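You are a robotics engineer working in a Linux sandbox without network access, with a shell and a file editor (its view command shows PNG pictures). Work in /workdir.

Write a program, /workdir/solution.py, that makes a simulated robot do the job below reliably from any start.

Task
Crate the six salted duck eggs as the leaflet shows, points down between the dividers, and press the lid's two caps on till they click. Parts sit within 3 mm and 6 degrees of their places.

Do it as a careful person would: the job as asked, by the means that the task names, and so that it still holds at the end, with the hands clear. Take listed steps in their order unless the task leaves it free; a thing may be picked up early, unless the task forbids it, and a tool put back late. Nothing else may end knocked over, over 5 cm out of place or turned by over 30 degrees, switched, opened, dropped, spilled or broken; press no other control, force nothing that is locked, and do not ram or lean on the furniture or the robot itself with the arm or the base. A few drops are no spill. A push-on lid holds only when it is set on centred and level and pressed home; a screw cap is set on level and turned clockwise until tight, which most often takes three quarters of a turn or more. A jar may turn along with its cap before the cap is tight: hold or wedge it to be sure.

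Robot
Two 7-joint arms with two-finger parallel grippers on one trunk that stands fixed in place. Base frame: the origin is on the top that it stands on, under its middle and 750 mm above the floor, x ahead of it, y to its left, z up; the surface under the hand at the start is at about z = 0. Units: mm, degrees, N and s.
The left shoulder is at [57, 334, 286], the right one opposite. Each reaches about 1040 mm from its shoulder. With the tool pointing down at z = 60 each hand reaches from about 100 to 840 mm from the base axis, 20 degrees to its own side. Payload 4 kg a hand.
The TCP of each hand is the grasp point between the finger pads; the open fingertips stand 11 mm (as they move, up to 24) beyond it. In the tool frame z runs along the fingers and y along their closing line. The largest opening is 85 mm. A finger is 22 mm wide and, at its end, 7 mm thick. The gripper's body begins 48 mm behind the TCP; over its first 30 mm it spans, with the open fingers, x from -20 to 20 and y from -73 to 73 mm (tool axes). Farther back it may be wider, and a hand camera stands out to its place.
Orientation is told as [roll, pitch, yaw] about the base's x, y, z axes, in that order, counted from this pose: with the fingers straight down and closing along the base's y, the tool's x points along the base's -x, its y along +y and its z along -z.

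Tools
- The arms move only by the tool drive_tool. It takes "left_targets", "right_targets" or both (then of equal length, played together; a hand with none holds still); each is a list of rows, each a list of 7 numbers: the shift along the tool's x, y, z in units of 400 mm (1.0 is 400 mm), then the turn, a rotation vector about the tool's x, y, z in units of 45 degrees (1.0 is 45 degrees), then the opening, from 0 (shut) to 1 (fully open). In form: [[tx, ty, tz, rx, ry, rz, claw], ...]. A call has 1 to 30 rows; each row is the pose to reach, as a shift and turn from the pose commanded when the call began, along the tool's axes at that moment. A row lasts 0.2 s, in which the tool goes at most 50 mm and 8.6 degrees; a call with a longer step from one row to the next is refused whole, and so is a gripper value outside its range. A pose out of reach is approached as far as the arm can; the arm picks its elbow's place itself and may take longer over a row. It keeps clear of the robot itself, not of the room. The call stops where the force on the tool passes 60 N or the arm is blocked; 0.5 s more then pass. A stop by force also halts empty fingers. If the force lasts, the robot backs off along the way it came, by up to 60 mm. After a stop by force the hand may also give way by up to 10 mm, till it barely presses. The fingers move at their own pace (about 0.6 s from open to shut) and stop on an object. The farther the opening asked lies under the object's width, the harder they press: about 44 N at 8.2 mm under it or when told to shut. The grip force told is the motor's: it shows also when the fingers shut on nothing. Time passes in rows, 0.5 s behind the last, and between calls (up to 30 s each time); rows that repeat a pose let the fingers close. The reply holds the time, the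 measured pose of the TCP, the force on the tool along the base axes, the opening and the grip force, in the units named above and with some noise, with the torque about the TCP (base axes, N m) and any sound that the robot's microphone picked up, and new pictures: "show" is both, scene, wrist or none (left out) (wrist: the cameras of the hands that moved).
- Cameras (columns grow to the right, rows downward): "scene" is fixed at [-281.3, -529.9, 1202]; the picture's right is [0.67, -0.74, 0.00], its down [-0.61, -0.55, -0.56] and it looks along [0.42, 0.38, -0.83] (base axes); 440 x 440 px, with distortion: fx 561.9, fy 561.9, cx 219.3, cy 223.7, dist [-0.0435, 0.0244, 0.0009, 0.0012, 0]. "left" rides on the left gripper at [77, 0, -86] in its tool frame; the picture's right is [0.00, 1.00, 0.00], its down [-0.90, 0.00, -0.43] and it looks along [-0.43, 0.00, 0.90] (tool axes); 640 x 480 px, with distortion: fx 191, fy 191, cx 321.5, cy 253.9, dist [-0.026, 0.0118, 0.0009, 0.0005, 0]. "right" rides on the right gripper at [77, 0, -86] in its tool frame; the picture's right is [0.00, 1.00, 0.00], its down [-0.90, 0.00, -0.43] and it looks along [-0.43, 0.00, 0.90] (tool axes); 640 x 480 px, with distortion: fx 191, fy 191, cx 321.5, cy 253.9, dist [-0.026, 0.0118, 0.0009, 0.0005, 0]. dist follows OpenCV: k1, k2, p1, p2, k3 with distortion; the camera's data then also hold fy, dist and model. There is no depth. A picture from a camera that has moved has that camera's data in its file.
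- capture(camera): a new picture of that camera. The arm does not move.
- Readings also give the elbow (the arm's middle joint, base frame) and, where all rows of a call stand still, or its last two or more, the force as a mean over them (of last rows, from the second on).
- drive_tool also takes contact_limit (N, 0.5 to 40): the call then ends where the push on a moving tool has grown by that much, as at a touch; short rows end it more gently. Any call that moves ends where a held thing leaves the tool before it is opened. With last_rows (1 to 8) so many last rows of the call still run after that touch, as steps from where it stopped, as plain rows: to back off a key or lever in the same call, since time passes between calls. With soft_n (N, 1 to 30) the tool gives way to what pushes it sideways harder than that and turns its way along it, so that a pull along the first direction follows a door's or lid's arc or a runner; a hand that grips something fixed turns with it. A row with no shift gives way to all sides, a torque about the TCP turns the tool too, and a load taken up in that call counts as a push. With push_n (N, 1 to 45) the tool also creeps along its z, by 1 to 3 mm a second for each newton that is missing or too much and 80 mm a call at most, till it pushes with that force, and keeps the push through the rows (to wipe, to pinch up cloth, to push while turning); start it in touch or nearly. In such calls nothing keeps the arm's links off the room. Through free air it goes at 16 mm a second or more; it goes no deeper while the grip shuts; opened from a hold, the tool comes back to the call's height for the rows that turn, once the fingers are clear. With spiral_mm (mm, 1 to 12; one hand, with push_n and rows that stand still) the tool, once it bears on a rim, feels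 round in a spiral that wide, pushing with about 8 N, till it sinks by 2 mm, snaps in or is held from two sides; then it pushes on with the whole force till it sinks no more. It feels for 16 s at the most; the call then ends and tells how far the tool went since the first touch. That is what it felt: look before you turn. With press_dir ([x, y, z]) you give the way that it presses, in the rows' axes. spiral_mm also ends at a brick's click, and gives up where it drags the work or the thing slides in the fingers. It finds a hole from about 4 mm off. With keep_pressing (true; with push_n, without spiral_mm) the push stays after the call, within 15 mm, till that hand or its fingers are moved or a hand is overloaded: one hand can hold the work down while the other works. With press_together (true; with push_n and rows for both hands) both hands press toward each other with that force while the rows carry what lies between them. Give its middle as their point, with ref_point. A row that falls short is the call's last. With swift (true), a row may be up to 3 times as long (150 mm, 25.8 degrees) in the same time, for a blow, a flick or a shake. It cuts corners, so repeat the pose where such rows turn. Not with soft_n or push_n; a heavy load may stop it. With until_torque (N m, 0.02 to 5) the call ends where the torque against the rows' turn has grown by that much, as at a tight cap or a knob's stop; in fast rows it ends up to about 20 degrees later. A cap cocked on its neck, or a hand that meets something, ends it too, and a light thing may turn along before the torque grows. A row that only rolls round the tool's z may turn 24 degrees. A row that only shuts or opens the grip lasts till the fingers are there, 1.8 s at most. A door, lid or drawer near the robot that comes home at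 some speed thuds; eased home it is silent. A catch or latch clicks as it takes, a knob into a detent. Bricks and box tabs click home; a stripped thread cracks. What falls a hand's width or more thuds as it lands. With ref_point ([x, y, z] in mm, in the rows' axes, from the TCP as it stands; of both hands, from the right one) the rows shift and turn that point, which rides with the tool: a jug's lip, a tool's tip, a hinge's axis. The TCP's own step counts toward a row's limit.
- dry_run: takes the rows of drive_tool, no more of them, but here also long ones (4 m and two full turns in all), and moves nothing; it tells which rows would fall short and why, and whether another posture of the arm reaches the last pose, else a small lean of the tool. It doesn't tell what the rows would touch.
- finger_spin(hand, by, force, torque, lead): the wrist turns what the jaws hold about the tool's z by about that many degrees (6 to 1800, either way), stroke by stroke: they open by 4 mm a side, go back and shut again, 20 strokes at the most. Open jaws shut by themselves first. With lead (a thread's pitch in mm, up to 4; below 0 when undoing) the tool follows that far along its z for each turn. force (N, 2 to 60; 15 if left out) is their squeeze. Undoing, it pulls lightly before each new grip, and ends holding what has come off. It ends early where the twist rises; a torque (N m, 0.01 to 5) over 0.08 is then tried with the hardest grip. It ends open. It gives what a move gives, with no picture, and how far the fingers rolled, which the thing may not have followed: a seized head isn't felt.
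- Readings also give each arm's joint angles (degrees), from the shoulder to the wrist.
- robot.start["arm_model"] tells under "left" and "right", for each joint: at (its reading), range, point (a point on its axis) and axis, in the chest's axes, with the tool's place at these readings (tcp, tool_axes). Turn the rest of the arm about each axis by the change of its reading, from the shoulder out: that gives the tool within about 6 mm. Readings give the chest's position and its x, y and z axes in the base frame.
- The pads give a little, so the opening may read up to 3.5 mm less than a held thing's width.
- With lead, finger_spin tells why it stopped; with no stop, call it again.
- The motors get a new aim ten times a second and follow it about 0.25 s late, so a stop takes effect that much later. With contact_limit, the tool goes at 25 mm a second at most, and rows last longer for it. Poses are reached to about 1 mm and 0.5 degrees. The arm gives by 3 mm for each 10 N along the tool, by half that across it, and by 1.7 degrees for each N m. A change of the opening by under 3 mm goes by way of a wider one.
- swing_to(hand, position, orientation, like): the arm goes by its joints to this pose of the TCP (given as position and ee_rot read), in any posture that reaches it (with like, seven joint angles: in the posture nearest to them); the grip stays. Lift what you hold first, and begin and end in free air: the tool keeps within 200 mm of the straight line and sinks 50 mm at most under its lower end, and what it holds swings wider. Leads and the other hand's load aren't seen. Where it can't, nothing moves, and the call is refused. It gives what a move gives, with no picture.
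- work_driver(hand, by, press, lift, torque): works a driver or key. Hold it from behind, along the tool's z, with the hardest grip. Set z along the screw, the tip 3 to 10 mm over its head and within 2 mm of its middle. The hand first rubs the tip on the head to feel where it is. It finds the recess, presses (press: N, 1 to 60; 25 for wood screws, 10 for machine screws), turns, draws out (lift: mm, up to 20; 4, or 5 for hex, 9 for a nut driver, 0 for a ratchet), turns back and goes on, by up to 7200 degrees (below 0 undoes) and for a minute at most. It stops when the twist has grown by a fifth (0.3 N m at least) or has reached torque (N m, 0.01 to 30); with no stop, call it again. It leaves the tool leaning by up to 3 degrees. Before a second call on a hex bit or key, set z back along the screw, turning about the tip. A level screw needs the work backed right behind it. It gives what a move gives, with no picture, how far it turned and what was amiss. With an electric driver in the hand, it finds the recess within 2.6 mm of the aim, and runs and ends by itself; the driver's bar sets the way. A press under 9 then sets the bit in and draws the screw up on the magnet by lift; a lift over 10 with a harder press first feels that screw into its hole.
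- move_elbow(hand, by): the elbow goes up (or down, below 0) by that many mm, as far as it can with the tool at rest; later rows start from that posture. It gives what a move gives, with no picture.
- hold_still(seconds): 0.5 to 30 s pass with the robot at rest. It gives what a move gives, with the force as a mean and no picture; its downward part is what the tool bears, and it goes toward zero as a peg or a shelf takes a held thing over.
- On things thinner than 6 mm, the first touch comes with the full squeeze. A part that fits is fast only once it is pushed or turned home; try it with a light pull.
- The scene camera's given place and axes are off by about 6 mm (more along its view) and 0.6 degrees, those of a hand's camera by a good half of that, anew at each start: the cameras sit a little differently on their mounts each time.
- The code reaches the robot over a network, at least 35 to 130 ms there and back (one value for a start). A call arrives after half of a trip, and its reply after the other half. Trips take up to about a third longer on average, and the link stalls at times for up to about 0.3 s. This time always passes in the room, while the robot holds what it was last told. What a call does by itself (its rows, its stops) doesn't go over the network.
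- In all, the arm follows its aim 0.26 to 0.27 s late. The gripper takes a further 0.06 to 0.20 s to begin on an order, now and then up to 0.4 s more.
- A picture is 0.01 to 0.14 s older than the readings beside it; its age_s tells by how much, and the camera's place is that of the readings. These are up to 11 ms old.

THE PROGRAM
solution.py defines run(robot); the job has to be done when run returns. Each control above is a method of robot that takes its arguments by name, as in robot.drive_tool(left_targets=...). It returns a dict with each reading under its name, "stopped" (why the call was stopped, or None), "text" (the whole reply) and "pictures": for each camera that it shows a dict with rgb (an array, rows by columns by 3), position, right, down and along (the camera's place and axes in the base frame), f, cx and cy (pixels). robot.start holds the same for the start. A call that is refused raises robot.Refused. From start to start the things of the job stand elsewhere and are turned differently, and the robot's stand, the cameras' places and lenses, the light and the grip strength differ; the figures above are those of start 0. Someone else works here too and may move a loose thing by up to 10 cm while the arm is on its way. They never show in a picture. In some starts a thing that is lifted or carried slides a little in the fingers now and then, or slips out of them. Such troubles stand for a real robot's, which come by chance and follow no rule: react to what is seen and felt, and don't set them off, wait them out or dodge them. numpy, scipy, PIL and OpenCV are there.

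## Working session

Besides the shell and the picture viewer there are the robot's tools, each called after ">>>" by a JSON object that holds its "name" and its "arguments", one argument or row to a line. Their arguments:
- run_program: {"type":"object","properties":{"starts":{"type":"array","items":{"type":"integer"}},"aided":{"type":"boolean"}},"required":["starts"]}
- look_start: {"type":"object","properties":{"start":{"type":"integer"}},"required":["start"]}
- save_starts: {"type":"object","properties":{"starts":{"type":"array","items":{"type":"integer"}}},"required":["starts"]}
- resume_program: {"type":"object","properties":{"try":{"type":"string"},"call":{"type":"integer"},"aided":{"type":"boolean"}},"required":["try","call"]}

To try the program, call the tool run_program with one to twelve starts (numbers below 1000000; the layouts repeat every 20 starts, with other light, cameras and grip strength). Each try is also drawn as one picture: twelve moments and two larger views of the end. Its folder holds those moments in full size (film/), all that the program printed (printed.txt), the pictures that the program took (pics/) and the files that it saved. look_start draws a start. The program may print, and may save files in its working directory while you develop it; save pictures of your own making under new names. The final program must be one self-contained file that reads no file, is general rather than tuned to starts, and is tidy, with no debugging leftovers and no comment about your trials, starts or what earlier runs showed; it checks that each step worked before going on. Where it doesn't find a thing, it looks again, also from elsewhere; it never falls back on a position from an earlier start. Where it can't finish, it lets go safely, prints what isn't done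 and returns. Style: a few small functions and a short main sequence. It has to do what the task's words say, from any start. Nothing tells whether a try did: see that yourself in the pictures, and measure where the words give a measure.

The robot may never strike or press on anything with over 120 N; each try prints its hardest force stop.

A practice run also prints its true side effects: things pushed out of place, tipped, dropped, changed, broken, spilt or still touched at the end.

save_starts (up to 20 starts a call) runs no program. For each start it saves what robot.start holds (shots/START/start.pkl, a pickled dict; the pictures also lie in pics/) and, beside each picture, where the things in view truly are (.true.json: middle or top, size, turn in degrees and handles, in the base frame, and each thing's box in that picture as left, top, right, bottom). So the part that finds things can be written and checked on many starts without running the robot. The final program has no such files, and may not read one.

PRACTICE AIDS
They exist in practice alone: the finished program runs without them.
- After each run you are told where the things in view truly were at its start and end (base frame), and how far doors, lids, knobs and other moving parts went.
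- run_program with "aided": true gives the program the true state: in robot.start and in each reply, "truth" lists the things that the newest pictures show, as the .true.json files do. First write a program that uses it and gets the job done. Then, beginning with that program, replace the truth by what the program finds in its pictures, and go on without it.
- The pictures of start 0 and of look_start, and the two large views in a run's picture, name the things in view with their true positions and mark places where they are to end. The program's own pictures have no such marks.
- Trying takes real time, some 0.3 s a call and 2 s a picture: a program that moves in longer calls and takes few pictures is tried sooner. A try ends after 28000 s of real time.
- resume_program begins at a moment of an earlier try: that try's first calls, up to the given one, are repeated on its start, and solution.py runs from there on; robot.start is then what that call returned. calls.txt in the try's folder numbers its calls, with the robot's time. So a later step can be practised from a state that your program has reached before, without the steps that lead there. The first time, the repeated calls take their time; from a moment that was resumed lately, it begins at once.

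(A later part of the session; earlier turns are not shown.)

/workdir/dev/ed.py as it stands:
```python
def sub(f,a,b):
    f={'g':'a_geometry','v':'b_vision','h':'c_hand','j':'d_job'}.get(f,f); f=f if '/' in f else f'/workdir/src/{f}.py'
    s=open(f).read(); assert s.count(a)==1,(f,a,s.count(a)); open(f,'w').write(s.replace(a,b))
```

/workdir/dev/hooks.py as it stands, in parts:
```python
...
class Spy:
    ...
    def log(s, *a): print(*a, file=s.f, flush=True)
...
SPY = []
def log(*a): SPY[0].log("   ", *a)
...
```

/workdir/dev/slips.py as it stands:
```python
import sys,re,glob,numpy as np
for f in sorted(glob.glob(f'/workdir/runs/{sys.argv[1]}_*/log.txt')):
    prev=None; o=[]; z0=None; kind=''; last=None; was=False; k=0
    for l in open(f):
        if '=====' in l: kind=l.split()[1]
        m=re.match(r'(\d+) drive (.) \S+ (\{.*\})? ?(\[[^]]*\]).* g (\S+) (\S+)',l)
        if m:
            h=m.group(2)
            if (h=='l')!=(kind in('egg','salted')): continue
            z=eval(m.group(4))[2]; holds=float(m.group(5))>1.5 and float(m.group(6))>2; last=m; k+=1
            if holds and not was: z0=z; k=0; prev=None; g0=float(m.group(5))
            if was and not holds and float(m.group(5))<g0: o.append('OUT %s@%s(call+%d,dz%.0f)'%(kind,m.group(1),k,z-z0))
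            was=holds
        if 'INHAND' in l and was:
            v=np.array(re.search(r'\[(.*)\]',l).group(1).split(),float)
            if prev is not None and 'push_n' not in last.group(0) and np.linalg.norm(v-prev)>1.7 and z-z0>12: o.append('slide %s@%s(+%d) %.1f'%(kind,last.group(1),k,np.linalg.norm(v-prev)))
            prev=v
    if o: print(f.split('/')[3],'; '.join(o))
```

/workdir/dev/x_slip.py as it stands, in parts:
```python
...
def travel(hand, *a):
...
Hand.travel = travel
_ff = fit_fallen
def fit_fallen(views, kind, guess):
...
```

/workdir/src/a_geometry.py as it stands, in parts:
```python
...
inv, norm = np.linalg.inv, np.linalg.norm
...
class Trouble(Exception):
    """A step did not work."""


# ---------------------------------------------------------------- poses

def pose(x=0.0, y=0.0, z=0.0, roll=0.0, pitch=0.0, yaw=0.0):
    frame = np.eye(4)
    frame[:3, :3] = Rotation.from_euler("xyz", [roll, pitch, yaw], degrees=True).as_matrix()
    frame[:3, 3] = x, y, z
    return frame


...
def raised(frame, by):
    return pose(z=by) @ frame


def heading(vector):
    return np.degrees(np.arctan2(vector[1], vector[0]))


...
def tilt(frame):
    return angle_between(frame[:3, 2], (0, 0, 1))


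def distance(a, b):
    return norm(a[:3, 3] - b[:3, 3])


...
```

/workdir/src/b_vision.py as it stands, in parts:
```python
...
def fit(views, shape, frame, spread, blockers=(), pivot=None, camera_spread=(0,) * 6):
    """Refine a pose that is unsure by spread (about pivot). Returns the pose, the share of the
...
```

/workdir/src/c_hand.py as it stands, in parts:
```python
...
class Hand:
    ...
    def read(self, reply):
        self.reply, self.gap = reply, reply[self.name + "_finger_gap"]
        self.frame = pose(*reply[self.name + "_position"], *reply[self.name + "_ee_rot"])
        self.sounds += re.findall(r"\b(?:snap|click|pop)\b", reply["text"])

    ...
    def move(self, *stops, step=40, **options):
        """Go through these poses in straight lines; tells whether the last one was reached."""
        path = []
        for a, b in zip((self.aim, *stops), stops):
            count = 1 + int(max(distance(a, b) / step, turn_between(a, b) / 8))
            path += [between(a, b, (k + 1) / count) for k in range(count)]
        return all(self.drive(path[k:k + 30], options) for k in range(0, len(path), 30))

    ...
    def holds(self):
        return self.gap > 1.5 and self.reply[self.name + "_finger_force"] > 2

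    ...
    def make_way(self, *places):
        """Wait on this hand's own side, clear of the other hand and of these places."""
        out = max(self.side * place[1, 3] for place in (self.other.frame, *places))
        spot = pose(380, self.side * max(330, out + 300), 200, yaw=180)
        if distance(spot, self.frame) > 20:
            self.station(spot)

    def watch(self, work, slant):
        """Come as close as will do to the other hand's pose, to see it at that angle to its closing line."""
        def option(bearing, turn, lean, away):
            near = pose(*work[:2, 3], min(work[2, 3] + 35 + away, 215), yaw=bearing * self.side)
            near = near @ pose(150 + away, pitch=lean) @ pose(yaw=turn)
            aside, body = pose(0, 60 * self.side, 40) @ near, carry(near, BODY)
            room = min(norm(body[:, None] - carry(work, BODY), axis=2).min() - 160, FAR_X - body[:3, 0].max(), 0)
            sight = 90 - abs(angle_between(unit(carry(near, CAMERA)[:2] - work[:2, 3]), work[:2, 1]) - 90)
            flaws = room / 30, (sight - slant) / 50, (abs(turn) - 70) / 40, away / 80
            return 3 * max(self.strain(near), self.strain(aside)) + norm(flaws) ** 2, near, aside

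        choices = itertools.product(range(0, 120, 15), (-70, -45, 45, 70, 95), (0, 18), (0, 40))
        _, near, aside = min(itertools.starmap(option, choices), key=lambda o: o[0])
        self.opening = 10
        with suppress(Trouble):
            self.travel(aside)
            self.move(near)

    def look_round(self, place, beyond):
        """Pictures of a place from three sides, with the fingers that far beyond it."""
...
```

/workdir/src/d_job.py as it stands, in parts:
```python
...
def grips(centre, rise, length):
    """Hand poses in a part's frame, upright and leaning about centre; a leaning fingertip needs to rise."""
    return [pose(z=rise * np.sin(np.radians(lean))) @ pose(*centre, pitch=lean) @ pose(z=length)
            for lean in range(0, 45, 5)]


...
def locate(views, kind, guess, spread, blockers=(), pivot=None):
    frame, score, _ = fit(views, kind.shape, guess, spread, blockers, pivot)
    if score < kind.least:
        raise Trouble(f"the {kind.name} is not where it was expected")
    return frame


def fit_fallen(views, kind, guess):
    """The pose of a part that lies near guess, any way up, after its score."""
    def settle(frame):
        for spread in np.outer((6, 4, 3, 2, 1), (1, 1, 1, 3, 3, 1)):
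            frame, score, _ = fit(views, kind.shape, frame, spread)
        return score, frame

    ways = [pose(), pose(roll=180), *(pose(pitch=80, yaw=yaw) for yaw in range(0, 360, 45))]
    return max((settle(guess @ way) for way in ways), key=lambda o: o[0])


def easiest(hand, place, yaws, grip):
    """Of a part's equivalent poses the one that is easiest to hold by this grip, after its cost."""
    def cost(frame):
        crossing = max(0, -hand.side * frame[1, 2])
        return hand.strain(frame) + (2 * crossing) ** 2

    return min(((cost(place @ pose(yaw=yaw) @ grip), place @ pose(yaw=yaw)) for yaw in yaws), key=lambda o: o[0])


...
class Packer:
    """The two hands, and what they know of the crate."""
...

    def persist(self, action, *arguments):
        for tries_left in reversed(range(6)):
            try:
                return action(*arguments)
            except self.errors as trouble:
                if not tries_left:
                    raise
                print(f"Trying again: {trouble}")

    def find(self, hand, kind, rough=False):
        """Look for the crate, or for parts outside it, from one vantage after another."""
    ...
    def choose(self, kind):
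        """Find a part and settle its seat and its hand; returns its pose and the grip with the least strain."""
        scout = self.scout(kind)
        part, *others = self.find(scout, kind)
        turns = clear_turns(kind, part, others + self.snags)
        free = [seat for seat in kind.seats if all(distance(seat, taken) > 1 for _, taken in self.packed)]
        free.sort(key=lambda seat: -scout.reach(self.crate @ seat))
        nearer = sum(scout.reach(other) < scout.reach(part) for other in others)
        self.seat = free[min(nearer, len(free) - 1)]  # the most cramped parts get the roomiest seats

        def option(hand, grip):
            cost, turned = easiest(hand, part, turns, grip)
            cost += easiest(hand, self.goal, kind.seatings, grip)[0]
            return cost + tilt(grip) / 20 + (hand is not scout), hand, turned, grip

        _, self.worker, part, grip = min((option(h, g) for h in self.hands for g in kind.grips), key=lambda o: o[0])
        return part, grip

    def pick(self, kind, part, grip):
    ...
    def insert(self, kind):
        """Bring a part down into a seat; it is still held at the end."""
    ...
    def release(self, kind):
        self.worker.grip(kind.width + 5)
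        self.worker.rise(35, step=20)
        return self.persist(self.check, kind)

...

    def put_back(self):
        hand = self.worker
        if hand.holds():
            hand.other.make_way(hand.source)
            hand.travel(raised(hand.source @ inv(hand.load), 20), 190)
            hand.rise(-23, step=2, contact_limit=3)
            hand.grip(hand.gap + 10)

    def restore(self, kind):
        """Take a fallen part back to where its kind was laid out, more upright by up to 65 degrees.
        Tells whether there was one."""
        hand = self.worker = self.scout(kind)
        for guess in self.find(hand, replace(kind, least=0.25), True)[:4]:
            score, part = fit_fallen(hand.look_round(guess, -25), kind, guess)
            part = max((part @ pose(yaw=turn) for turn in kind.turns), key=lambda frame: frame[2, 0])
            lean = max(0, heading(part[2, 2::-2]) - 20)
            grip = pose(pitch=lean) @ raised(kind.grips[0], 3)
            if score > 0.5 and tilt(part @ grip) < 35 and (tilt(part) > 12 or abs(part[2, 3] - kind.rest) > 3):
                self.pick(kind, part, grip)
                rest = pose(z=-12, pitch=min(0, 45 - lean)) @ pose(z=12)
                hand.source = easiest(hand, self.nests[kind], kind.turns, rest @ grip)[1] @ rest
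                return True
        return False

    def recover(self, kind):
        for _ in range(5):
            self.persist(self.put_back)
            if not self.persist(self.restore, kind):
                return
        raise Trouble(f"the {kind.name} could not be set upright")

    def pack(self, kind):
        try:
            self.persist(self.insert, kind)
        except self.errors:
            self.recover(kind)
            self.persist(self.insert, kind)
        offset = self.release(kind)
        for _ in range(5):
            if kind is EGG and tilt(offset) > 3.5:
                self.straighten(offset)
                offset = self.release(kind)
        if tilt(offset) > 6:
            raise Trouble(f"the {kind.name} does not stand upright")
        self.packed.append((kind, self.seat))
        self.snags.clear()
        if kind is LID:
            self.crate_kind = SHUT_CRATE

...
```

```bash
cd /workdir && python3 dev/slips.py 2>&1 | tail -40 | cut -c1-220; ls runs | tail -20
```

```text
Traceback (most recent call last):
  File "/workdir/dev/slips.py", line 2, in <module>
    for f in sorted(glob.glob(f'/workdir/runs/{sys.argv[1]}_*/log.txt')):
                                               ~~~~~~~~^^^
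IndexError: list index out of range
025_start41
025_start42
025_start43
025_start44
025_start45
025_start46
025_start47
025_start49
025_start55
025_start56
025_start58
026_start0
027_start12
028_start5
029_start41
029_start46
029_start49
030_start41
030_start46
030_start49
```

```bash
cd /workdir && dev/S 30 | cut -c1-260 | tail -90
```

```text
   @256 fallen egg [331.2 152.5  23.8] 58 score 0.56 true [331.0, 152.0, 23.0] 60
   264 drive l 508.1  [350.7, 298.4, 194.8] [-0.5, 22.6, 101.5]  g 56.9 0.1 j [-41, 9, -26, 126, -24, 48, 110] heard: thud
   @264 Trying again: egg dropped at row 6
   @274 fallen egg [447.1 334.3  39.9] 5 score 0.80 true [448.0, 334.0, 40.0] 0
   @280 fallen egg [442.6 234.5  40.6] 5 score 0.76 true [443.0, 234.0, 40.0] 0
   @286 fallen egg [477.7  86.3  22.1] 92 score 0.66 true [478.0, 87.0, 23.0] 91
   @306 fallen egg [362.6 336.1  40.4] 14 score 0.81 true [363.0, 336.0, 40.0] 11
   @325 fallen egg [360.9 338.5  40.6] 8 score 0.82 true [361.0, 338.0, 41.0] 5
   @331 fallen egg [442.3 234.4  40.5] 5 score 0.80 true [442.0, 234.0, 40.0] 0
   460 drive r 907.7  [274.6, -323.0, 176.0] [-0.1, 8.9, -68.7]  g 35.4 0.1 j [-20, 2, -11, 133, -9, 49, 126] heard: thud
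   @460 Trying again: cap dropped at row 2
   FINAL 0/0 0/0 2/0 1/1 1/2 1/2 1/4 1/1 0/0 0/0 0/0 0/0
030_start46 | j1 141 j4 144 j7 175 sw2 | j1 107 j4 141 j7 175 sw1 | tilts 13.8/12 1.6/2 1.5/1 2.3/3 15.0/14 2.5/3 | low l0:1.0 r25:0.6 r33:1.1 l5:10.5 l6:1.4 l5:10.5 l20:10.5 r0:12.4 r6:-0.5
   34 drive l 90.1  [220.7, -272.1, 93.3] [-0.1, -0.2, 93.0]  g 0.0 16.2 j [74, 53, 0, 61, 0, 65, 11] stopped in row 5 (left hand): the held thing left the tool
   @35 Trying again: the long divider is not in the fingers
   171 drive l 331.0  [365.3, 289.0, 176.4] [-0.3, 0.0, 151.4]  g 57.1 0.0 j [33, 11, 30, 123, -7, 47, 29] heard: thud
   @171 Trying again: egg dropped at row 3
   230 drive l 439.8  [221.6, 261.2, 100.0] [-0.2, 19.8, 14.7]  g 36.4 0.3 j [-5, 21, -17, 136, -4, 40, 156] stopped in row 5 (left hand): the held thing left the tool
   @231 Trying again: the egg is not in the fingers
   242 drive r 468.7  [231.2, 154.4, 172.4] [0.0, 0.1, -85.3]  g 57.0 0.0 j [70, 34, 0, 84, 0, 61, 24] heard: thud
   @242 Trying again: egg dropped at row 2
   @291 Trying again: the egg is not where it was expected
   @298 Trying again: the egg is not where it was expected
   @305 Trying again: the egg is not where it was expected
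   @312 Trying again: the egg is not where it was expected
   @319 Trying again: the egg is not where it was expected
   @334 fallen egg [327.9 315.6  30.8] 73 score 0.84 true [328.0, 315.0, 30.0] 76
   @354 fallen egg [299.5 254.5  40.3] 13 score 0.80 true [300.0, 254.0, 40.0] 10
   @373 fallen egg [296.3 257.7  40.6] 9 score 0.82 true [297.0, 257.0, 41.0] 12
   @379 fallen egg [386.6 248.6  41.1] 28 score 0.79 true [387.0, 248.0, 41.0] 29
   387 drive l 767.0  [375.6, 244.5, 193.2] [1.8, -12.7, 104.2]  g 39.1 0.9 j [20, 17, -4, 110, 11, 62, 45] stopped in row 7 (left hand): the held thing left the tool
   @387 Trying again: the left hand was stopped on its way
   @395 fallen egg [296.9 257.9  40.3] 9 score 0.80 true [297.0, 257.0, 41.0] 11
   @401 fallen egg [383.9 249.8  40.8] 19 score 0.84 true [384.0, 249.0, 41.0] 18
   @410 Trying again: the left hand was stopped on its way
   @412 Trying again: the left hand was stopped on its way
   @414 Trying again: the left hand was stopped on its way
   @416 Trying again: the left hand was stopped on its way
   @418 Trying again: the left hand was stopped on its way
   @420 Stopped: the left hand was stopped on its way. Not done: egg, egg, lid, cap, cap
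   @422 Trying again: the left hand was stopped on its way
   @424 Trying again: the left hand was stopped on its way
   @426 Trying again: the left hand was stopped on its way
   @428 Trying again: the left hand was stopped on its way
   @430 Trying again: the left hand was stopped on its way
   @432 The hands are not clear: the left hand was stopped on its way
   FINAL 1/0 1/0 1/0 60/2 1/2 58/3 1/1 0/3 0/2 348/0 540/0 348/0
030_start49 | j1 77 j4 145 j7 175 sw3 | j1 97 j4 141 j7 172 sw1 | tilts 9.8/10 0.8/1 3.6/4 0.9/1 0.9/1 | low l0:0.3 l0:0.3 r34:-0.0 l0:10.5 l5:0.3 l0:10.5 l2:-0.5 l15:10.4
   @151 Trying again: egg dropped at row 3
   161 drive l 317.2  [376.3, 178.0, 173.5] [-0.1, 0.1, 162.0]  g 35.6 0.1 j [43, 16, 22, 116, -7, 49, 1] stopped in row 7 (left hand): the held thing left the tool
   @161 Trying again: the left hand was stopped on its way
   @167 Trying again: the fingers met something by the egg
   216 drive r 403.7  [270.3, 139.5, 175.5] [-0.2, 0.0, -139.7]  g 57.9 0.0 j [66, 34, 0, 84, 0, 61, -24] heard: thud
   @216 Trying again: egg dropped at row 4
   @250 Trying again: the egg is not where it was expected
   @258 Trying again: the fingers met something by the egg
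   @265 Trying again: the egg is not where it was expected
   @272 Trying again: the egg is not where it was expected
   @279 Trying again: the egg is not where it was expected
   @294 fallen egg [361.9 304.3  29.2] 79 score 0.84 true [362.0, 304.0, 30.0] 78
   @298 Trying again: the fingers met something by the egg
   @306 fallen egg [361.9 304.3  29.1] 79 score 0.82 true [362.0, 304.0, 30.0] 78
   @310 Trying again: the fingers met something by the egg
   @318 fallen egg [361.8 304.2  29.1] 79 score 0.82 true [362.0, 304.0, 30.0] 78
   @322 Trying again: the fingers met something by the egg
   @330 fallen egg [362.  304.5  29.4] 79 score 0.82 true [362.0, 304.0, 30.0] 78
   @349 fallen egg [353.1 259.3  40.3] 8 score 0.78 true [353.0, 259.0, 41.0] 4
   @355 fallen egg [279.5 144.6  47.3] 96 score 0.32 true [271.0, 134.0, 22.0] 78
   @361 fallen egg [270.6 133.2  20.1] 81 score 0.64 true [271.0, 134.0, 22.0] 78
   364 drive l 719.0 {'contact_limit': 6} [265.5, 134.4, 127.0] [2.5, -19.8, -25.5]  g 64.7 0.0 j [-3, 36, -86, 145, 77, 55, 65] left : row 8 (row 8: joint 4 at its end ; short by 5.0 mm and 0.0 degrees)
   @364 Trying again: the left hand was stopped on its way
   @374 fallen egg [353.  259.3  40.5] 8 score 0.76 true [353.0, 259.0, 41.0] 4
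   @380 fallen egg [397.2 247.2  29.8] 89 score 0.82 true [397.0, 247.0, 30.0] 91
   @384 Trying again: the fingers met something by the egg
   @392 fallen egg [352.6 259.4  40. ] 9 score 0.78 true [352.0, 259.0, 41.0] 6
   @398 fallen egg [284.3 151.5  51.4] 143 score 0.28 true [271.0, 134.0, 22.0] 78
   @404 fallen egg [270.7 133.2  19.8] 80 score 0.63 true [271.0, 134.0, 22.0] 78
   407 drive l 840.1 {'contact_limit': 6} [265.4, 134.8, 135.8] [0.0, -19.6, -24.1]  g 64.9 0.1 j [-10, 30, -86, 144, 74, 46, 71] left : row 6 (row 6: joint 4 at its end ; short by 5.0 mm and 0.0 degrees)
   @407 Trying again: the left hand was stopped on its way
   @417 fallen egg [352.7 259.4  40.4] 9 score 0.76 true [352.0, 259.0, 41.0] 6
   @423 fallen egg [396.9 247.2  29.9] 89 score 0.78 true [397.0, 247.0, 30.0] 91
   @427 Trying again: the fingers met something by the egg
   @435 fallen egg [352.3 259.2  40.1] 10 score 0.76 true [352.0, 259.0, 41.0] 7
   @441 fallen egg [286.1 147.2  39.4] 64 score 0.30 true [271.0, 134.0, 22.0] 78
   @447 fallen egg [397.1 247.4  29.6] 89 score 0.82 true [397.0, 247.0, 30.0] 91
   @451 Trying again: the fingers met something by the egg
   @459 fallen egg [351.5 259.5  40.2] 10 score 0.76 true [352.0, 259.0, 41.0] 8
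   @465 fallen egg [270.9 133.3  20.8] 118 score 0.53 true [271.0, 134.0, 22.0] 78
   @468 Stopped: the egg is not where it was expected. Not done: egg, egg, egg, lid, cap, cap
   FINAL 1/0 1/0 1/0 58/1 58/1 1/1 1/1 58/1 1/1 328/0 473/0 299/0
```

```bash
cd /workdir && cp -r src /tmp/src_030 && python3 - <<'EOF'
import re
f='src/d_job.py'; s=open(f).read()
a=s.index("    def put_back(self):"); b=s.index("        offset = self.release(kind)\n        for _ in range(5):")
new='''    def put_back(self):
        """Set down what is held where it came from, or where it first touches on its way down."""
        hand = self.worker
        if hand.holds():
            place = raised(hand.source @ inv(hand.load), -3)
            hand.other.make_way(place)
            hand.travel(raised(place, 191 - place[2, 3]), 190)
            hand.move(place, step=3, contact_limit=3)
            hand.grip(hand.gap + 10)

    def pick_fallen(self, kind, part):
        """Grip a part so that it can be put back where its kind was laid out, more upright by up to 65 degrees."""
        def option(hand, slant):
            lean = max(0, heading(part[2, 2::-2]) - slant)
            grip = pose(pitch=lean) @ raised(kind.grips[0], 3)
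            rest = pose(z=-12, pitch=min(0, 45 - lean)) @ pose(z=12)
            cost, place = easiest(hand, self.nests[kind], kind.turns, rest @ grip)
            return cost + easiest(hand, part, (0,), grip)[0] - slant / 10, hand, grip, place @ rest

        part = max((part @ pose(yaw=turn) for turn in kind.turns), key=lambda frame: frame[2, 0])
        _, self.worker, grip, place = cheapest(option(hand, slant) for hand in self.hands for slant in (20, 10, 0))
        if tilt(part @ grip) > 35:
            raise Trouble(f"the {kind.name} lies flat")
        self.pick(kind, part, grip)
        self.worker.source = place

    def restore(self, kind):
        """Seek the part nearest to where its kind was laid out. If it has fallen, pick it up and tell so."""
        scout = self.scout(kind)
        guesses = self.find(scout, replace(kind, least=0.25), True)
        for guess in sorted(guesses[:5], key=lambda frame: distance(frame, self.nests[kind])):
            with suppress(Trouble):
                part = locate_fallen(scout.look_round(guess, -25), kind, guess)
                fallen = tilt(part) > 15 or abs(part[2, 3] - kind.rest) > 3
                if fallen:
                    self.pick_fallen(kind, part)
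                return fallen
        raise Trouble(f"no {kind.name} lies where it can be picked up")

    def deliver(self, kind):
        """Insert a part. Where that keeps failing, lay it out afresh for the next try."""
        try:
            self.persist(self.insert, kind, tries=4)
        except self.errors:
            for _ in range(5):
                self.persist(self.put_back)
                if not (kind in self.nests and self.restore(kind)):
                    break
            raise

    def pack(self, kind):
        self.persist(self.deliver, kind)
'''
s=s[:a]+new+s[b:]
open(f,'w').write(s)
import sys; sys.path.insert(0,'dev')
from ed import sub
sub('j','''    def persist(self, action, *arguments):
        for tries_left in reversed(range(6)):''','''    def persist(self, action, *arguments, tries=6):
        for tries_left in reversed(range(tries)):''')
sub('j','''def fit_fallen(views, kind, guess):
    """The pose of a part that lies near guess, any way up, after its score."""
    def settle(frame):
        for spread in np.outer((6, 4, 3, 2, 1), (1, 1, 1, 3, 3, 1)):
            frame, score, _ = fit(views, kind.shape, frame, spread)
        return score, frame

    ways = [pose(), pose(roll=180), *(pose(pitch=80, yaw=yaw) for yaw in range(0, 360, 45))]
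    return max((settle(guess @ way) for way in ways), key=lambda o: o[0])
''','''def locate_fallen(views, kind, guess):
    """The pose of a part that lies near guess, any way up."""
    def settle(frame):
        for spread in np.outer((6, 4, 3, 2, 1), (1, 1, 1, 3, 3, 1)):
            frame, score, _ = fit(views, kind.shape, frame, spread)
        return 1 - score, frame

    ways = [pose(), pose(roll=180), *(pose(pitch=80, yaw=yaw) for yaw in range(0, 360, 45))]
    return locate(views, replace(kind, least=0.55), cheapest(settle(guess @ way) for way in ways)[1], (0,) * 6)
''')
sub('j','''    return min(((cost(place @ pose(yaw=yaw) @ grip), place @ pose(yaw=yaw)) for yaw in yaws), key=lambda o: o[0])''',
'''    return cheapest((cost(place @ pose(yaw=yaw) @ grip), place @ pose(yaw=yaw)) for yaw in yaws)''')
sub('j','''min((option(h, g) for h in self.hands for g in kind.grips), key=lambda o: o[0])''','''cheapest(option(hand, grip) for hand in self.hands for grip in kind.grips)''')
sub('h','''min(itertools.starmap(option, choices), key=lambda o: o[0])''','''cheapest(itertools.starmap(option, choices))''')
sub('g','''    """A step did not work."""

''','''    """A step did not work."""


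def cheapest(options):
    """Of tuples that begin with their cost, the one that costs least."""
    return min(options, key=lambda option: option[0])

''')
s=open('dev/x_slip.py').read()
s=s[:s.index('_ff = fit_fallen')]+'''_ff = locate_fallen
def locate_fallen(views, kind, guess):
    f = _ff(views, kind, guess); t = min(SPY[0].truth, key=lambda t: norm(f[:3, 3] - t["centre"]) + 999 * (not t["name"].endswith(kind.name)))
    log("PRINT fallen", kind.name, f[:3, 3], "%.0f" % tilt(f), "true", t["centre"], t["tilt"]); return f
_pf = Packer.pick_fallen
def pick_fallen(self, kind, part):
    try: _pf(self, kind, part)
    except Trouble as t: log("PRINT pf", t); raise
Packer.pick_fallen = pick_fallen
'''
open('dev/x_slip.py','w').write(s)
EOF
grep -n "fallen" runs/030_start41/log.txt runs/029*/log.txt | cut -c1-170 | head -20; python3 dev/slips.py '02[0-5]' | cut -c1-200 | tail -40
```

```text
runs/030_start41/log.txt:741:    PRINT fallen egg [331.2 152.5  23.8] 58 score 0.56 true [331.0, 152.0, 23.0] 60
runs/030_start41/log.txt:830:    PRINT fallen egg [447.1 334.3  39.9] 5 score 0.80 true [448.0, 334.0, 40.0] 0
runs/030_start41/log.txt:887:    PRINT fallen egg [442.6 234.5  40.6] 5 score 0.76 true [443.0, 234.0, 40.0] 0
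runs/030_start41/log.txt:944:    PRINT fallen egg [477.7  86.3  22.1] 92 score 0.66 true [478.0, 87.0, 23.0] 91
runs/030_start41/log.txt:1030:    PRINT fallen egg [362.6 336.1  40.4] 14 score 0.81 true [363.0, 336.0, 40.0] 11
runs/030_start41/log.txt:1119:    PRINT fallen egg [360.9 338.5  40.6] 8 score 0.82 true [361.0, 338.0, 41.0] 5
runs/030_start41/log.txt:1176:    PRINT fallen egg [442.3 234.4  40.5] 5 score 0.80 true [442.0, 234.0, 40.0] 0
020_start14 slide cap@343(+8) 2.5; slide cap@368(+7) 6.3
020_start3 slide long@37(+3) 5.2; OUT short@87(call+1,dz40); slide short@99(+2) 2.0
022_start0 OUT egg@240(call+1,dz40)
022_start12 slide egg@248(+2) 1.9; OUT egg@275(call+2,dz112)
023_start0 OUT egg@174(call+1,dz41); OUT cap@365(call+2,dz142)
023_start11 slide egg@202(+2) 2.7; slide cap@409(+7) 2.6
025_start42 slide long@35(+3) 2.5; slide cap@387(+7) 3.2
025_start46 slide cap@348(+8) 1.8
025_start49 slide short@87(+2) 3.4; OUT egg@151(call+2,dz117)
025_start58 slide cap@402(+2) 3.0
```

```bash
cd /workdir && sed -i 's/^SLIPS = .*/SLIPS = {"egg": [2, 5], "cap": [2], "lid": [1]}/' dev/x_slip.py && dev/B dev/x_slip.py
```

```text
(no output)
```

>>> {"name": "run_program", "arguments": {
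  "starts": [46,49,42,43],
  "aided": true
}}

```text
start 46: the program ran to its end; ended at 2230 s after 1023 calls; force stops 0; side effects: none; picture: runs/031_start46/film.png
truly, at the start (base frame, mm): egg crate middle [294.0, 33.0, 51.0], turned -98.0 degrees; salted duck egg middle [219.0, 358.0, 40.0], turned -92.0 degrees; salted duck egg middle [216.0, 258.0, 40.0], turned -92.0 degrees; salted duck egg middle [304.0, 355.0, 40.0], turned -92.0 degrees; salted duck egg middle [301.0, 255.0, 40.0], turned -92.0 degrees; salted duck egg middle [389.0, 352.0, 40.0], turned -92.0 degrees; salted duck egg middle [386.0, 252.0, 40.0], turned -92.0 degrees; long divider middle [221.0, -272.0, 29.0], turned -87.0 degrees; short divider middle [165.0, -249.0, 29.0], turned 3.0 degrees; short divider middle [171.0, -381.0, 29.0], turned 3.0 degrees; slatted lid middle [368.0, -305.0, 43.0], turned -87.0 degrees; post cap middle [222.0, -397.0, 18.0], turned -87.0 degrees; post cap middle [268.0, -420.0, 18.0], turned -87.0 degrees; egg crate leaflet middle [596.0, 9.0, 133.0], turned -90.0 degrees; egg board middle [318.0, 304.0, 15.0], turned -92.0 degrees; crate parts board middle [298.0, -308.0, 15.0], turned -87.0 degrees
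truly, at the end (base frame, mm): egg crate middle [288.0, 36.0, 51.0], turned -98.0 degrees; salted duck egg middle [309.0, -25.0, 43.0], turned -38.0 degrees; salted duck egg middle [250.0, -17.0, 43.0], turned 22.0 degrees; salted duck egg middle [267.0, 98.0, 43.0], turned 171.0 degrees; salted duck egg middle [317.0, 32.0, 44.0], turned -79.0 degrees; salted duck egg middle [259.0, 40.0, 44.0], turned 122.0 degrees; salted duck egg middle [325.0, 90.0, 43.0], turned -127.0 degrees; long divider middle [288.0, 36.0, 30.0], turned -98.0 degrees; short divider middle [284.0, 7.0, 30.0], turned 82.0 degrees; short divider middle [292.0, 65.0, 30.0], turned -98.0 degrees; slatted lid middle [288.0, 36.0, 76.0], turned -98.0 degrees; post cap middle [302.0, 133.0, 98.0], turned -140.0 degrees; post cap middle [221.0, -400.0, 18.0], turned -114.0 degrees; egg board middle [319.0, 304.0, 15.0], turned -92.0 degrees; crate parts board middle [298.0, -307.0, 15.0], turned -87.0 degrees; egg crate leaflet middle [596.0, 9.0, 133.0], turned -90.0 degrees
Trying again: egg dropped at row 3
Trying again: the fingers met something by the egg
Trying again: the left hand was stopped on its way
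Trying again: egg dropped at row 3
Trying again: the fingers met something by the egg
Trying again: the egg is not where it was expected
Trying again: no egg is to be seen
Trying again: no egg is to be seen
Trying again: the right hand was stopped on its way
Trying again: the right hand was stopped on its way
Trying again: the right hand was stopped on its way
Trying again: the right hand was stopped on its way
Trying again: the right hand was stopped on its way
Trying again: the right hand was stopped on its way
Trying again: the egg did not go home
Trying again: the egg did not go home
Trying again: the egg did not go home
Trying again: the egg did not go home
Trying again: the egg is not where it was expected
Trying again: no egg is to be seen
Trying again: no egg is to be seen
Trying again: the egg is not where it was expected
Trying again: lid dropped at row 3
Trying again: the lid is not where it was expected
Trying again: the lid is not where it was expected
Trying again: the lid is not where it was expected
Trying again: cap dropped at row 3
Trying again: the cap is not where it was expected
Trying again: the cap is not where it was expected
Trying again: no cap lies where it can be picked up
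Trying again: the cap is not where it was expected
Trying again: the cap is not where it was expected
Trying again: the cap is not where it was expected
Trying again: no cap lies where it can be picked up
Trying again: the left hand was stopped on its way
Trying again: the left hand was stopped on its way
Trying again: the cap is not where it was expected
Trying again: no cap lies where it can be picked up
Trying again: the left hand was stopped on its way
Trying again: the cap is not where it was expected
Trying again: the cap is not where it was expected
Trying again: no cap lies where it can be picked up
Trying again: the left hand was stopped on its way
Trying again: the left hand was stopped on its way
Trying again: the cap is not where it was expected
Trying again: no cap lies where it can be picked up
Trying again: the left hand was stopped on its way
Trying again: the cap is not where it was expected
Trying again: the cap is not where it was expected
Stopped: the cap is not where it was expected. Not done: cap

start 49: the program ran to its end; ended at 677 s after 362 calls; force stops 0; side effects: none; picture: runs/031_start49/film.png
truly, at the start (base frame, mm): egg crate middle [281.0, -11.0, 51.0], turned -67.0 degrees; salted duck egg middle [267.0, 359.0, 40.0], turned -90.0 degrees; salted duck egg middle [266.0, 259.0, 40.0], turned -90.0 degrees; salted duck egg middle [352.0, 359.0, 40.0], turned -90.0 degrees; salted duck egg middle [351.0, 259.0, 40.0], turned -90.0 degrees; salted duck egg middle [437.0, 358.0, 40.0], turned -90.0 degrees; salted duck egg middle [436.0, 258.0, 40.0], turned -90.0 degrees; long divider middle [277.0, -262.0, 29.0], turned -91.0 degrees; short divider middle [223.0, -235.0, 29.0], turned -1.0 degrees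; short divider middle [220.0, -366.0, 29.0], turned -1.0 degrees; slatted lid middle [421.0, -305.0, 43.0], turned -91.0 degrees; post cap middle [269.0, -387.0, 18.0], turned -91.0 degrees; post cap middle [308.0, -427.0, 18.0], turned -88.0 degrees; crate parts board middle [351.0, -303.0, 15.0], turned -91.0 degrees; egg crate leaflet middle [633.0, 31.0, 133.0], turned -89.0 degrees; egg board middle [367.0, 309.0, 15.0], turned -90.0 degrees
truly, at the end (base frame, mm): egg crate middle [279.0, -12.0, 51.0], turned -67.0 degrees; salted duck egg middle [132.0, 320.0, 22.0], turned -6.0 degrees; salted duck egg middle [329.0, -53.0, 43.0], turned -96.0 degrees; salted duck egg middle [306.0, 0.0, 43.0], turned -127.0 degrees; salted duck egg middle [456.0, -52.0, 22.0], turned -123.0 degrees; salted duck egg middle [283.0, 54.0, 43.0], turned -127.0 degrees; salted duck egg middle [252.0, -23.0, 43.0], turned 174.0 degrees; long divider middle [279.0, -11.0, 30.0], turned -67.0 degrees; short divider middle [291.0, -38.0, 30.0], turned 113.0 degrees; short divider middle [268.0, 15.0, 30.0], turned -67.0 degrees; slatted lid middle [422.0, -305.0, 43.0], turned -91.0 degrees; post cap middle [270.0, -387.0, 18.0], turned -91.0 degrees; post cap middle [309.0, -427.0, 18.0], turned -88.0 degrees; egg board middle [366.0, 310.0, 15.0], turned -91.0 degrees
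Trying again: egg dropped at row 5
Trying again: egg dropped at row 4
Trying again: the egg is not where it was expected
Trying again: the egg is not where it was expected
Trying again: the egg is not where it was expected
Trying again: no egg lies where it can be picked up
Trying again: the egg is not where it was expected
Trying again: the egg is not where it was expected
Trying again: the egg is not where it was expected
Trying again: no egg lies where it can be picked up
Trying again: the right hand was stopped on its way
Trying again: the right hand was stopped on its way
Trying again: the right hand was stopped on its way
Trying again: the right hand was stopped on its way
Trying again: the right hand was stopped on its way
Trying again: the right hand was stopped on its way
Trying again: the right hand was stopped on its way
Trying again: the right hand was stopped on its way
Trying again: the right hand was stopped on its way
Trying again: the right hand was stopped on its way
Trying again: the right hand was stopped on its way
Trying again: the right hand was stopped on its way
Trying again: the right hand was stopped on its way
Trying again: the right hand was stopped on its way
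Trying again: the right hand was stopped on its way
Stopped: the right hand was stopped on its way. Not done: egg, egg, lid, cap, cap
Trying again: the right hand was stopped on its way
Trying again: the right hand was stopped on its way
Trying again: the right hand was stopped on its way
Trying again: the right hand was stopped on its way
Trying again: the right hand was stopped on its way
The hands are not clear: the right hand was stopped on its way

start 42: the program ran to its end; ended at 1126 s after 595 calls; force stops 0; side effects: none; picture: runs/031_start42/film.png
truly, at the start (base frame, mm): egg crate middle [344.0, 5.0, 51.0], turned 62.0 degrees; salted duck egg middle [268.0, 328.0, 40.0], turned -92.0 degrees; salted duck egg middle [264.0, 228.0, 40.0], turned -92.0 degrees; salted duck egg middle [353.0, 325.0, 40.0], turned -92.0 degrees; salted duck egg middle [349.0, 225.0, 40.0], turned -92.0 degrees; salted duck egg middle [438.0, 322.0, 40.0], turned -92.0 degrees; salted duck egg middle [434.0, 222.0, 40.0], turned -92.0 degrees; long divider middle [305.0, -255.0, 29.0], turned -90.0 degrees; short divider middle [250.0, -229.0, 29.0], turned 0.0 degrees; short divider middle [250.0, -361.0, 29.0], turned 0.0 degrees; slatted lid middle [450.0, -295.0, 43.0], turned -90.0 degrees; post cap middle [301.0, -398.0, 18.0], turned 63.0 degrees; post cap middle [345.0, -405.0, 18.0], turned -90.0 degrees; egg crate leaflet middle [646.0, 9.0, 133.0], turned -90.0 degrees; egg board middle [366.0, 274.0, 15.0], turned -92.0 degrees; crate parts board middle [380.0, -295.0, 15.0], turned -90.0 degrees
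truly, at the end (base frame, mm): egg crate middle [344.0, 4.0, 51.0], turned 61.0 degrees; salted duck egg middle [342.0, -61.0, 43.0], turned -149.0 degrees; salted duck egg middle [370.0, -11.0, 43.0], turned 67.0 degrees; salted duck egg middle [399.0, 41.0, 44.0], turned -171.0 degrees; salted duck egg middle [324.0, 148.0, 22.0], turned 107.0 degrees; salted duck egg middle [485.0, 312.0, 30.0], turned -3.0 degrees; salted duck egg middle [291.0, -32.0, 43.0], turned -148.0 degrees; long divider middle [344.0, 4.0, 30.0], turned 61.0 degrees; short divider middle [331.0, -21.0, 30.0], turned 61.0 degrees; short divider middle [359.0, 30.0, 30.0], turned 61.0 degrees; slatted lid middle [450.0, -295.0, 43.0], turned -90.0 degrees; post cap middle [301.0, -398.0, 18.0], turned 63.0 degrees; post cap middle [345.0, -405.0, 18.0], turned -90.0 degrees; crate parts board middle [380.0, -295.0, 15.0], turned -90.0 degrees; egg board middle [366.0, 275.0, 15.0], turned -92.0 degrees; egg crate leaflet middle [646.0, 9.0, 133.0], turned -90.0 degrees
Trying again: egg dropped at row 5
Trying again: egg dropped at row 2
Trying again: the egg is not where it was expected
Trying again: the egg is not where it was expected
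Trying again: the egg is not where it was expected
Trying again: the egg is not where it was expected
Trying again: the egg is not where it was expected
Trying again: the egg is not where it was expected
Trying again: no egg lies where it can be picked up
Trying again: the egg is not where it was expected
Trying again: the egg is not where it was expected
Trying again: the egg is not where it was expected
Trying again: no egg lies where it can be picked up
Trying again: the egg is not where it was expected
Trying again: the egg is not where it was expected
Trying again: the egg is not where it was expected
Trying again: no egg lies where it can be picked up
Trying again: the egg is not where it was expected
Trying again: the egg is not where it was expected
Trying again: the egg is not where it was expected
Trying again: no egg lies where it can be picked up
Trying again: the egg is not where it was expected
Trying again: the egg is not where it was expected
Trying again: the egg is not where it was expected
Trying again: no egg lies where it can be picked up
Trying again: the egg is not where it was expected
Trying again: the egg is not where it was expected
Trying again: the egg is not where it was expected
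Stopped: no egg lies where it can be picked up. Not done: egg, egg, lid, cap, cap

start 43: the program ran to its end; ended at 1197 s after 678 calls; force stops 0; side effects: none; picture: runs/031_start43/film.png
truly, at the start (base frame, mm): egg crate middle [349.0, 114.0, 51.0], turned -125.0 degrees; salted duck egg middle [275.0, 437.0, 40.0], turned -92.0 degrees; salted duck egg middle [270.0, 338.0, 40.0], turned -92.0 degrees; salted duck egg middle [360.0, 434.0, 40.0], turned -92.0 degrees; salted duck egg middle [355.0, 334.0, 40.0], turned -92.0 degrees; salted duck egg middle [444.0, 430.0, 40.0], turned -92.0 degrees; salted duck egg middle [440.0, 330.0, 40.0], turned -92.0 degrees; long divider middle [288.0, -173.0, 29.0], turned -96.0 degrees; short divider middle [236.0, -142.0, 29.0], turned -6.0 degrees; short divider middle [223.0, -273.0, 29.0], turned -6.0 degrees; slatted lid middle [430.0, -216.0, 43.0], turned -91.0 degrees; post cap middle [270.0, -297.0, 18.0], turned -96.0 degrees; post cap middle [313.0, -327.0, 18.0], turned -96.0 degrees; egg crate leaflet middle [646.0, 109.0, 133.0], turned -90.0 degrees; crate parts board middle [358.0, -221.0, 15.0], turned -96.0 degrees; egg board middle [372.0, 383.0, 15.0], turned -92.0 degrees
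truly, at the end (base frame, mm): egg crate middle [352.0, 113.0, 51.0], turned -124.0 degrees; salted duck egg middle [409.0, 144.0, 43.0], turned 56.0 degrees; salted duck egg middle [295.0, 202.0, 22.0], turned -16.0 degrees; salted duck egg middle [344.0, 48.0, 43.0], turned -94.0 degrees; salted duck egg middle [376.0, 95.0, 43.0], turned -178.0 degrees; salted duck egg middle [295.0, 82.0, 43.0], turned 176.0 degrees; salted duck egg middle [441.0, 223.0, 22.0], turned 149.0 degrees; long divider middle [352.0, 113.0, 30.0], turned -124.0 degrees; short divider middle [336.0, 89.0, 30.0], turned -124.0 degrees; short divider middle [368.0, 137.0, 30.0], turned 56.0 degrees; slatted lid middle [431.0, -216.0, 43.0], turned -91.0 degrees; post cap middle [271.0, -297.0, 18.0], turned -96.0 degrees; post cap middle [313.0, -327.0, 18.0], turned -96.0 degrees; egg board middle [373.0, 381.0, 15.0], turned -93.0 degrees; crate parts board middle [359.0, -221.0, 15.0], turned -96.0 degrees; egg crate leaflet middle [646.0, 109.0, 133.0], turned -90.0 degrees
Trying again: egg dropped at row 5
Trying again: egg dropped at row 6
Trying again: the egg is not where it was expected
Trying again: no egg is to be seen
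Trying again: the right hand was stopped on its way
Trying again: the right hand was stopped on its way
Trying again: the right hand was stopped on its way
Trying again: the right hand was stopped on its way
Trying again: the right hand was stopped on its way
Trying again: the right hand was stopped on its way
Trying again: no egg is to be seen
Trying again: the egg is not where it was expected
Trying again: no egg is to be seen
Trying again: no egg lies where it can be picked up
Trying again: no egg is to be seen
Trying again: the egg is not where it was expected
Trying again: the egg is not where it was expected
Trying again: no egg lies where it can be picked up
Trying again: the egg is not where it was expected
Trying again: no egg is to be seen
Trying again: no egg is to be seen
Trying again: no egg lies where it can be picked up
Trying again: no egg is to be seen
Trying again: the egg is not where it was expected
Trying again: no egg is to be seen
Trying again: no egg lies where it can be picked up
Trying again: the egg is not where it was expected
Trying again: no egg is to be seen
Trying again: the egg is not where it was expected
Trying again: no egg lies where it can be picked up
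Trying again: no egg is to be seen
Trying again: the egg is not where it was expected
Trying again: the egg is not where it was expected
Stopped: no egg lies where it can be picked up. Not done: egg, egg, lid, cap, cap
```

```bash
cd /workdir && dev/S 31 | grep -v -E "not where it was exp|no egg is to be seen|stopped on its way" | cut -c1-230 | uniq -f2 | head -90
```

```text
031_start42 | j1 98 j4 139 j7 111 sw4 | j1 61 j4 138 j7 128 sw1 | tilts 11.0/11 1.6/2 1.4/1 1.0/1 10.1/9 1.0/1 | low r5:0.9 l0:0.8 l5:1.6 l0:10.3 l6:-0.1 l0:11.2 r5:11.6 l0:11.0 l5:0.1
   @150 Trying again: egg dropped at row 5
   213 drive r 388.4  [299.9, 150.0, 173.8] [0.0, 0.2, -94.6]  g 57.2 0.1 j [40, 44, -43, 78, 30, 69, 0] heard: thud
   @213 Trying again: egg dropped at row 2
   @244 fallen egg [295.8 272.5  30.6] 65 true [297.0, 275.0, 31.0] 91
   @253 fallen egg [297.1 275.1  30.7] 94 true [297.0, 275.0, 31.0] 91
   @272 fallen egg [351.6 325.5  40.3] 11 true [352.0, 325.0, 41.0] 8
   @349 fallen egg [485.1 312.4  30.2] 74 true [485.0, 312.0, 30.0] 76
   @353 pf the fingers met something by the egg
   @359 fallen egg [324.4 148.6  22.1] 94 true [324.0, 148.0, 22.0] 91
   @364 pf the fingers met something by the egg
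   @364 Trying again: no egg lies where it can be picked up
   @402 fallen egg [324.5 148.6  21.6] 93 true [324.0, 148.0, 22.0] 91
   @407 pf the fingers met something by the egg
   @407 Trying again: no egg lies where it can be picked up
   @446 fallen egg [324.4 148.7  21.6] 94 true [324.0, 148.0, 22.0] 91
   @451 pf the fingers met something by the egg
   @451 Trying again: no egg lies where it can be picked up
   @491 fallen egg [485.1 312.7  30.3] 74 true [485.0, 312.0, 30.0] 76
   @495 pf the fingers met something by the egg
   @501 fallen egg [324.4 148.4  22. ] 94 true [324.0, 148.0, 22.0] 91
   @506 pf the fingers met something by the egg
   @506 Trying again: no egg lies where it can be picked up
   @545 fallen egg [324.2 148.4  21.5] 94 true [324.0, 148.0, 22.0] 91
   @550 pf the fingers met something by the egg
   @550 Trying again: no egg lies where it can be picked up
   @588 fallen egg [324.3 148.1  21.7] 95 true [324.0, 148.0, 22.0] 91
   @593 pf the fingers met something by the egg
   @593 Stopped: no egg lies where it can be picked up. Not done: egg, egg, lid, cap, cap
   FINAL 0/0 1/0 1/0 0/2 1/3 1/6 57/3 1/6 60/6 319/0 326/0 502/0
031_start43 | j1 74 j4 137 j7 149 sw2 | j1 71 j4 137 j7 151 sw1 | tilts 9.1/9 1.8/3 4.4/5 1.5/2 12.3/12 2.6/2 14.2/14 0.9/2 | low r0:0.9 l0:0.2 r0:1.2 l0:10.6 l5:0.3 l0:10.1 l2:-0.5 l0:10.5 l6:-0.1 r49:11.2 r6:-0.8
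   @154 Trying again: egg dropped at row 5
   @244 Trying again: egg dropped at row 6
   @280 fallen egg [301.3 374.2  30.3] 69 true [301.0, 374.0, 30.0] 76
   290 drive r 517.0  [304.6, 357.7, 193.7] [1.4, -5.6, 29.3]  g 44.0 35.8 j [71, 73, -54, 2, 56, 100, 137] right : row 8 (row 8: joint 4 at its end ; short by 2.0 mm and 4.0 degrees)
   291 drive r 518.0  [304.8, 356.0, 192.6] [1.4, -5.2, 27.3]  g 44.0 35.7 j [71, 73, -53, 1, 56, 101, 135] right : row 2 (row 2: joint 4 at its end ; short by 2.0 mm and 6.0 degrees)
   292 drive r 519.0  [305.1, 352.9, 193.2] [1.9, -4.2, 23.7]  g 44.0 36.4 j [70, 73, -54, 2, 55, 101, 131] right : row 2 (row 2: joint 4 at its end ; short by 2.0 mm and 4.0 degrees)
   294 drive r 521.0  [306.3, 350.6, 192.8] [2.2, -3.6, 19.8]  g 44.0 36.7 j [69, 72, -54, 3, 55, 101, 127] right : row 2 (row 2: joint 4 at its end ; short by 2.0 mm and 4.0 degrees)
   295 drive r 522.0  [307.2, 348.3, 192.3] [2.5, -2.6, 16.5]  g 44.0 36.3 j [69, 73, -54, 2, 54, 102, 125] right : row 2 (row 2: joint 4 at its end ; short by 3.0 mm and 4.0 degrees)
   296 drive r 523.0  [306.6, 346.0, 190.9] [2.7, -1.6, 12.8]  g 44.0 35.9 j [68, 73, -54, 3, 53, 101, 120] right : row 2 (row 2: joint 4 at its end ; short by 2.0 mm and 4.0 degrees)
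   @387 fallen egg [295.  202.3  22.1] 80 true [295.0, 202.0, 22.0] 76
   @391 pf the fingers met something by the egg
   @391 Trying again: no egg lies where it can be picked up
   @443 fallen egg [294.9 202.3  22.1] 80 true [295.0, 202.0, 22.0] 76
   @447 pf the fingers met something by the egg
   @447 Trying again: no egg lies where it can be picked up
   @502 fallen egg [294.9 202.3  22.2] 80 true [295.0, 202.0, 22.0] 76
   @506 pf the fingers met something by the egg
   @506 Trying again: no egg lies where it can be picked up
   @558 fallen egg [294.7 202.1  21.9] 81 true [295.0, 202.0, 22.0] 76
   @562 pf the fingers met something by the egg
   @562 Trying again: no egg lies where it can be picked up
   @616 fallen egg [294.9 202.3  21.9] 79 true [295.0, 202.0, 22.0] 76
   @620 pf the fingers met something by the egg
   @620 Trying again: no egg lies where it can be picked up
   @673 fallen egg [294.9 202.2  22. ] 80 true [295.0, 202.0, 22.0] 76
   @677 pf the fingers met something by the egg
   @677 Stopped: no egg lies where it can be picked up. Not done: egg, egg, lid, cap, cap
   FINAL 0/0 0/2 0/0 59/0 1/0 58/0 2/8 1/0 0/0 340/0 516/0 339/0
031_start46 | j1 95 j4 141 j7 176 sw2 | j1 117 j4 145 j7 176 sw15 | tilts 16.0/18 5.7/5 0.3/1 1.5/2 1.6/2 0.8/1 9.3/9 4.1/4 0.6/1 8.1/8 2.0/2 | low l0:0.5 r25:0.4 r36:0.9 l0:9.7 l6:-1.2 l3:0.1 l0:10.7 l20:10.6 l20:8.8 !r71:28.5 !r
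   172 drive l 321.6  [310.0, 210.3, 177.1] [0.0, 3.4, 57.7]  g 57.3 0.0 j [12, 7, -10, 126, -2, 46, 101] heard: thud
   @172 Trying again: egg dropped at row 3
   @203 Trying again: the fingers met something by the egg
   213 drive l 397.7  [309.8, 267.3, 176.9] [0.1, 3.3, 67.4]  g 36.0 0.0 j [27, 4, 19, 129, -6, 46, 108] heard: thud stopped in row 7 (left hand): the held thing left the tool
   223 drive l 418.5  [315.6, 225.6, 177.6] [0.1, 3.1, 84.9]  g 56.9 0.1 j [49, 6, 33, 128, -9, 46, 85] heard: thud
   @223 Trying again: egg dropped at row 3
   @254 Trying again: the fingers met something by the egg
   @324 fallen egg [262.8 339.7  31. ] 91 true [263.0, 340.0, 31.0] 91
   333 drive r 645.8  [293.4, 333.3, 192.1] [1.6, -2.3, 123.8]  g 43.4 19.7 j [70, 71, 37, 1, -40, 106, -125] right : row 10 (row 10: joint 4 at its end ; short by 4.0 mm and 4.0 degrees)
   334 drive r 647.5  [295.5, 331.9, 191.0] [1.0, -1.3, 127.5]  g 43.4 19.8 j [70, 71, 41, 2, -43, 106, -122] right : row 2 (row 2: joint 4 at its end ; short by 4.0 mm and 4.0 degrees)
   335 drive r 649.2  [297.4, 330.5, 190.5] [0.4, -0.2, 130.7]  g 43.4 19.6 j [70, 72, 42, 1, -42, 107, -119] right : row 2 (row 2: joint 4 at its end ; short by 4.0 mm and 4.0 degrees)
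   336 drive r 650.7  [300.3, 329.8, 190.4] [-0.1, 0.8, 134.1]  g 43.4 19.3 j [71, 71, 43, 2, -42, 107, -115] right : row 2 (row 2: joint 4 at its end ; short by 4.0 mm and 4.0 degrees)
   337 drive r 652.5  [304.5, 327.2, 190.5] [-0.6, 2.9, 141.1]  g 43.4 19.6 j [71, 71, 48, 1, -44, 107, -108] right : row 3 (row 3: joint 4 at its end ; short by 6.0 mm and 7.0 degrees)
   338 drive r 654.7  [311.7, 327.3, 191.8] [-1.0, 6.3, 151.4]  g 43.4 19.4 j [72, 71, 56, 1, -49, 107, -97] right : row 3 (row 3: joint 4 at its end ; short by 5.0 mm and 4.0 degrees)
   @352 Trying again: the egg did not go home
   @409 fallen egg [393.2 354.4  40.6] 26 true [394.0, 354.0, 41.0] 29
   @428 fallen egg [390.8 351.4  40.1] 3 true [391.0, 351.0, 40.0] 4
   @428 Trying again: the egg did not go home
   @527 fallen egg [282.9 291.6  29.8] 73 true [283.0, 292.0, 30.0] 76
   @549 fallen egg [391.2 352.7  40.4] 7 true [391.0, 353.0, 41.0] 11
   599 drive r 1188.0  [334.6, -169.4, 190.8] [0.1, 0.0, -91.4]  g 26.4 0.1 j [22, 10, -8, 118, 2, 50, 56] heard: thud
   @599 Trying again: lid dropped at row 3
   @640 fallen lid [ 352.3 -241.8    4.4] 2 true [353.0, -240.0, 39.0] 2
   @659 fallen lid [ 367.5 -304.9    8.1] 0 true [368.0, -305.0, 43.0] 0
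   722 drive r 1451.5  [270.5, -382.7, 177.6] [0.0, 7.5, 36.6]  g 35.7 0.1 j [24, 2, 33, 132, 5, 50, -138] heard: thud
   @722 Trying again: cap dropped at row 3
   @753 fallen cap [ 254.3 -466.    20.2] 26 true [252.0, -471.0, 11.0] 87
   @764 fallen cap [ 250.3 -470.8    7.1] 23 true [252.0, -471.0, 11.0] 87
   @769 Trying again: no cap lies where it can be picked up
   @833 fallen cap [ 253.8 -463.7   17.6] 26 true [252.0, -467.0, 11.0] 90
```

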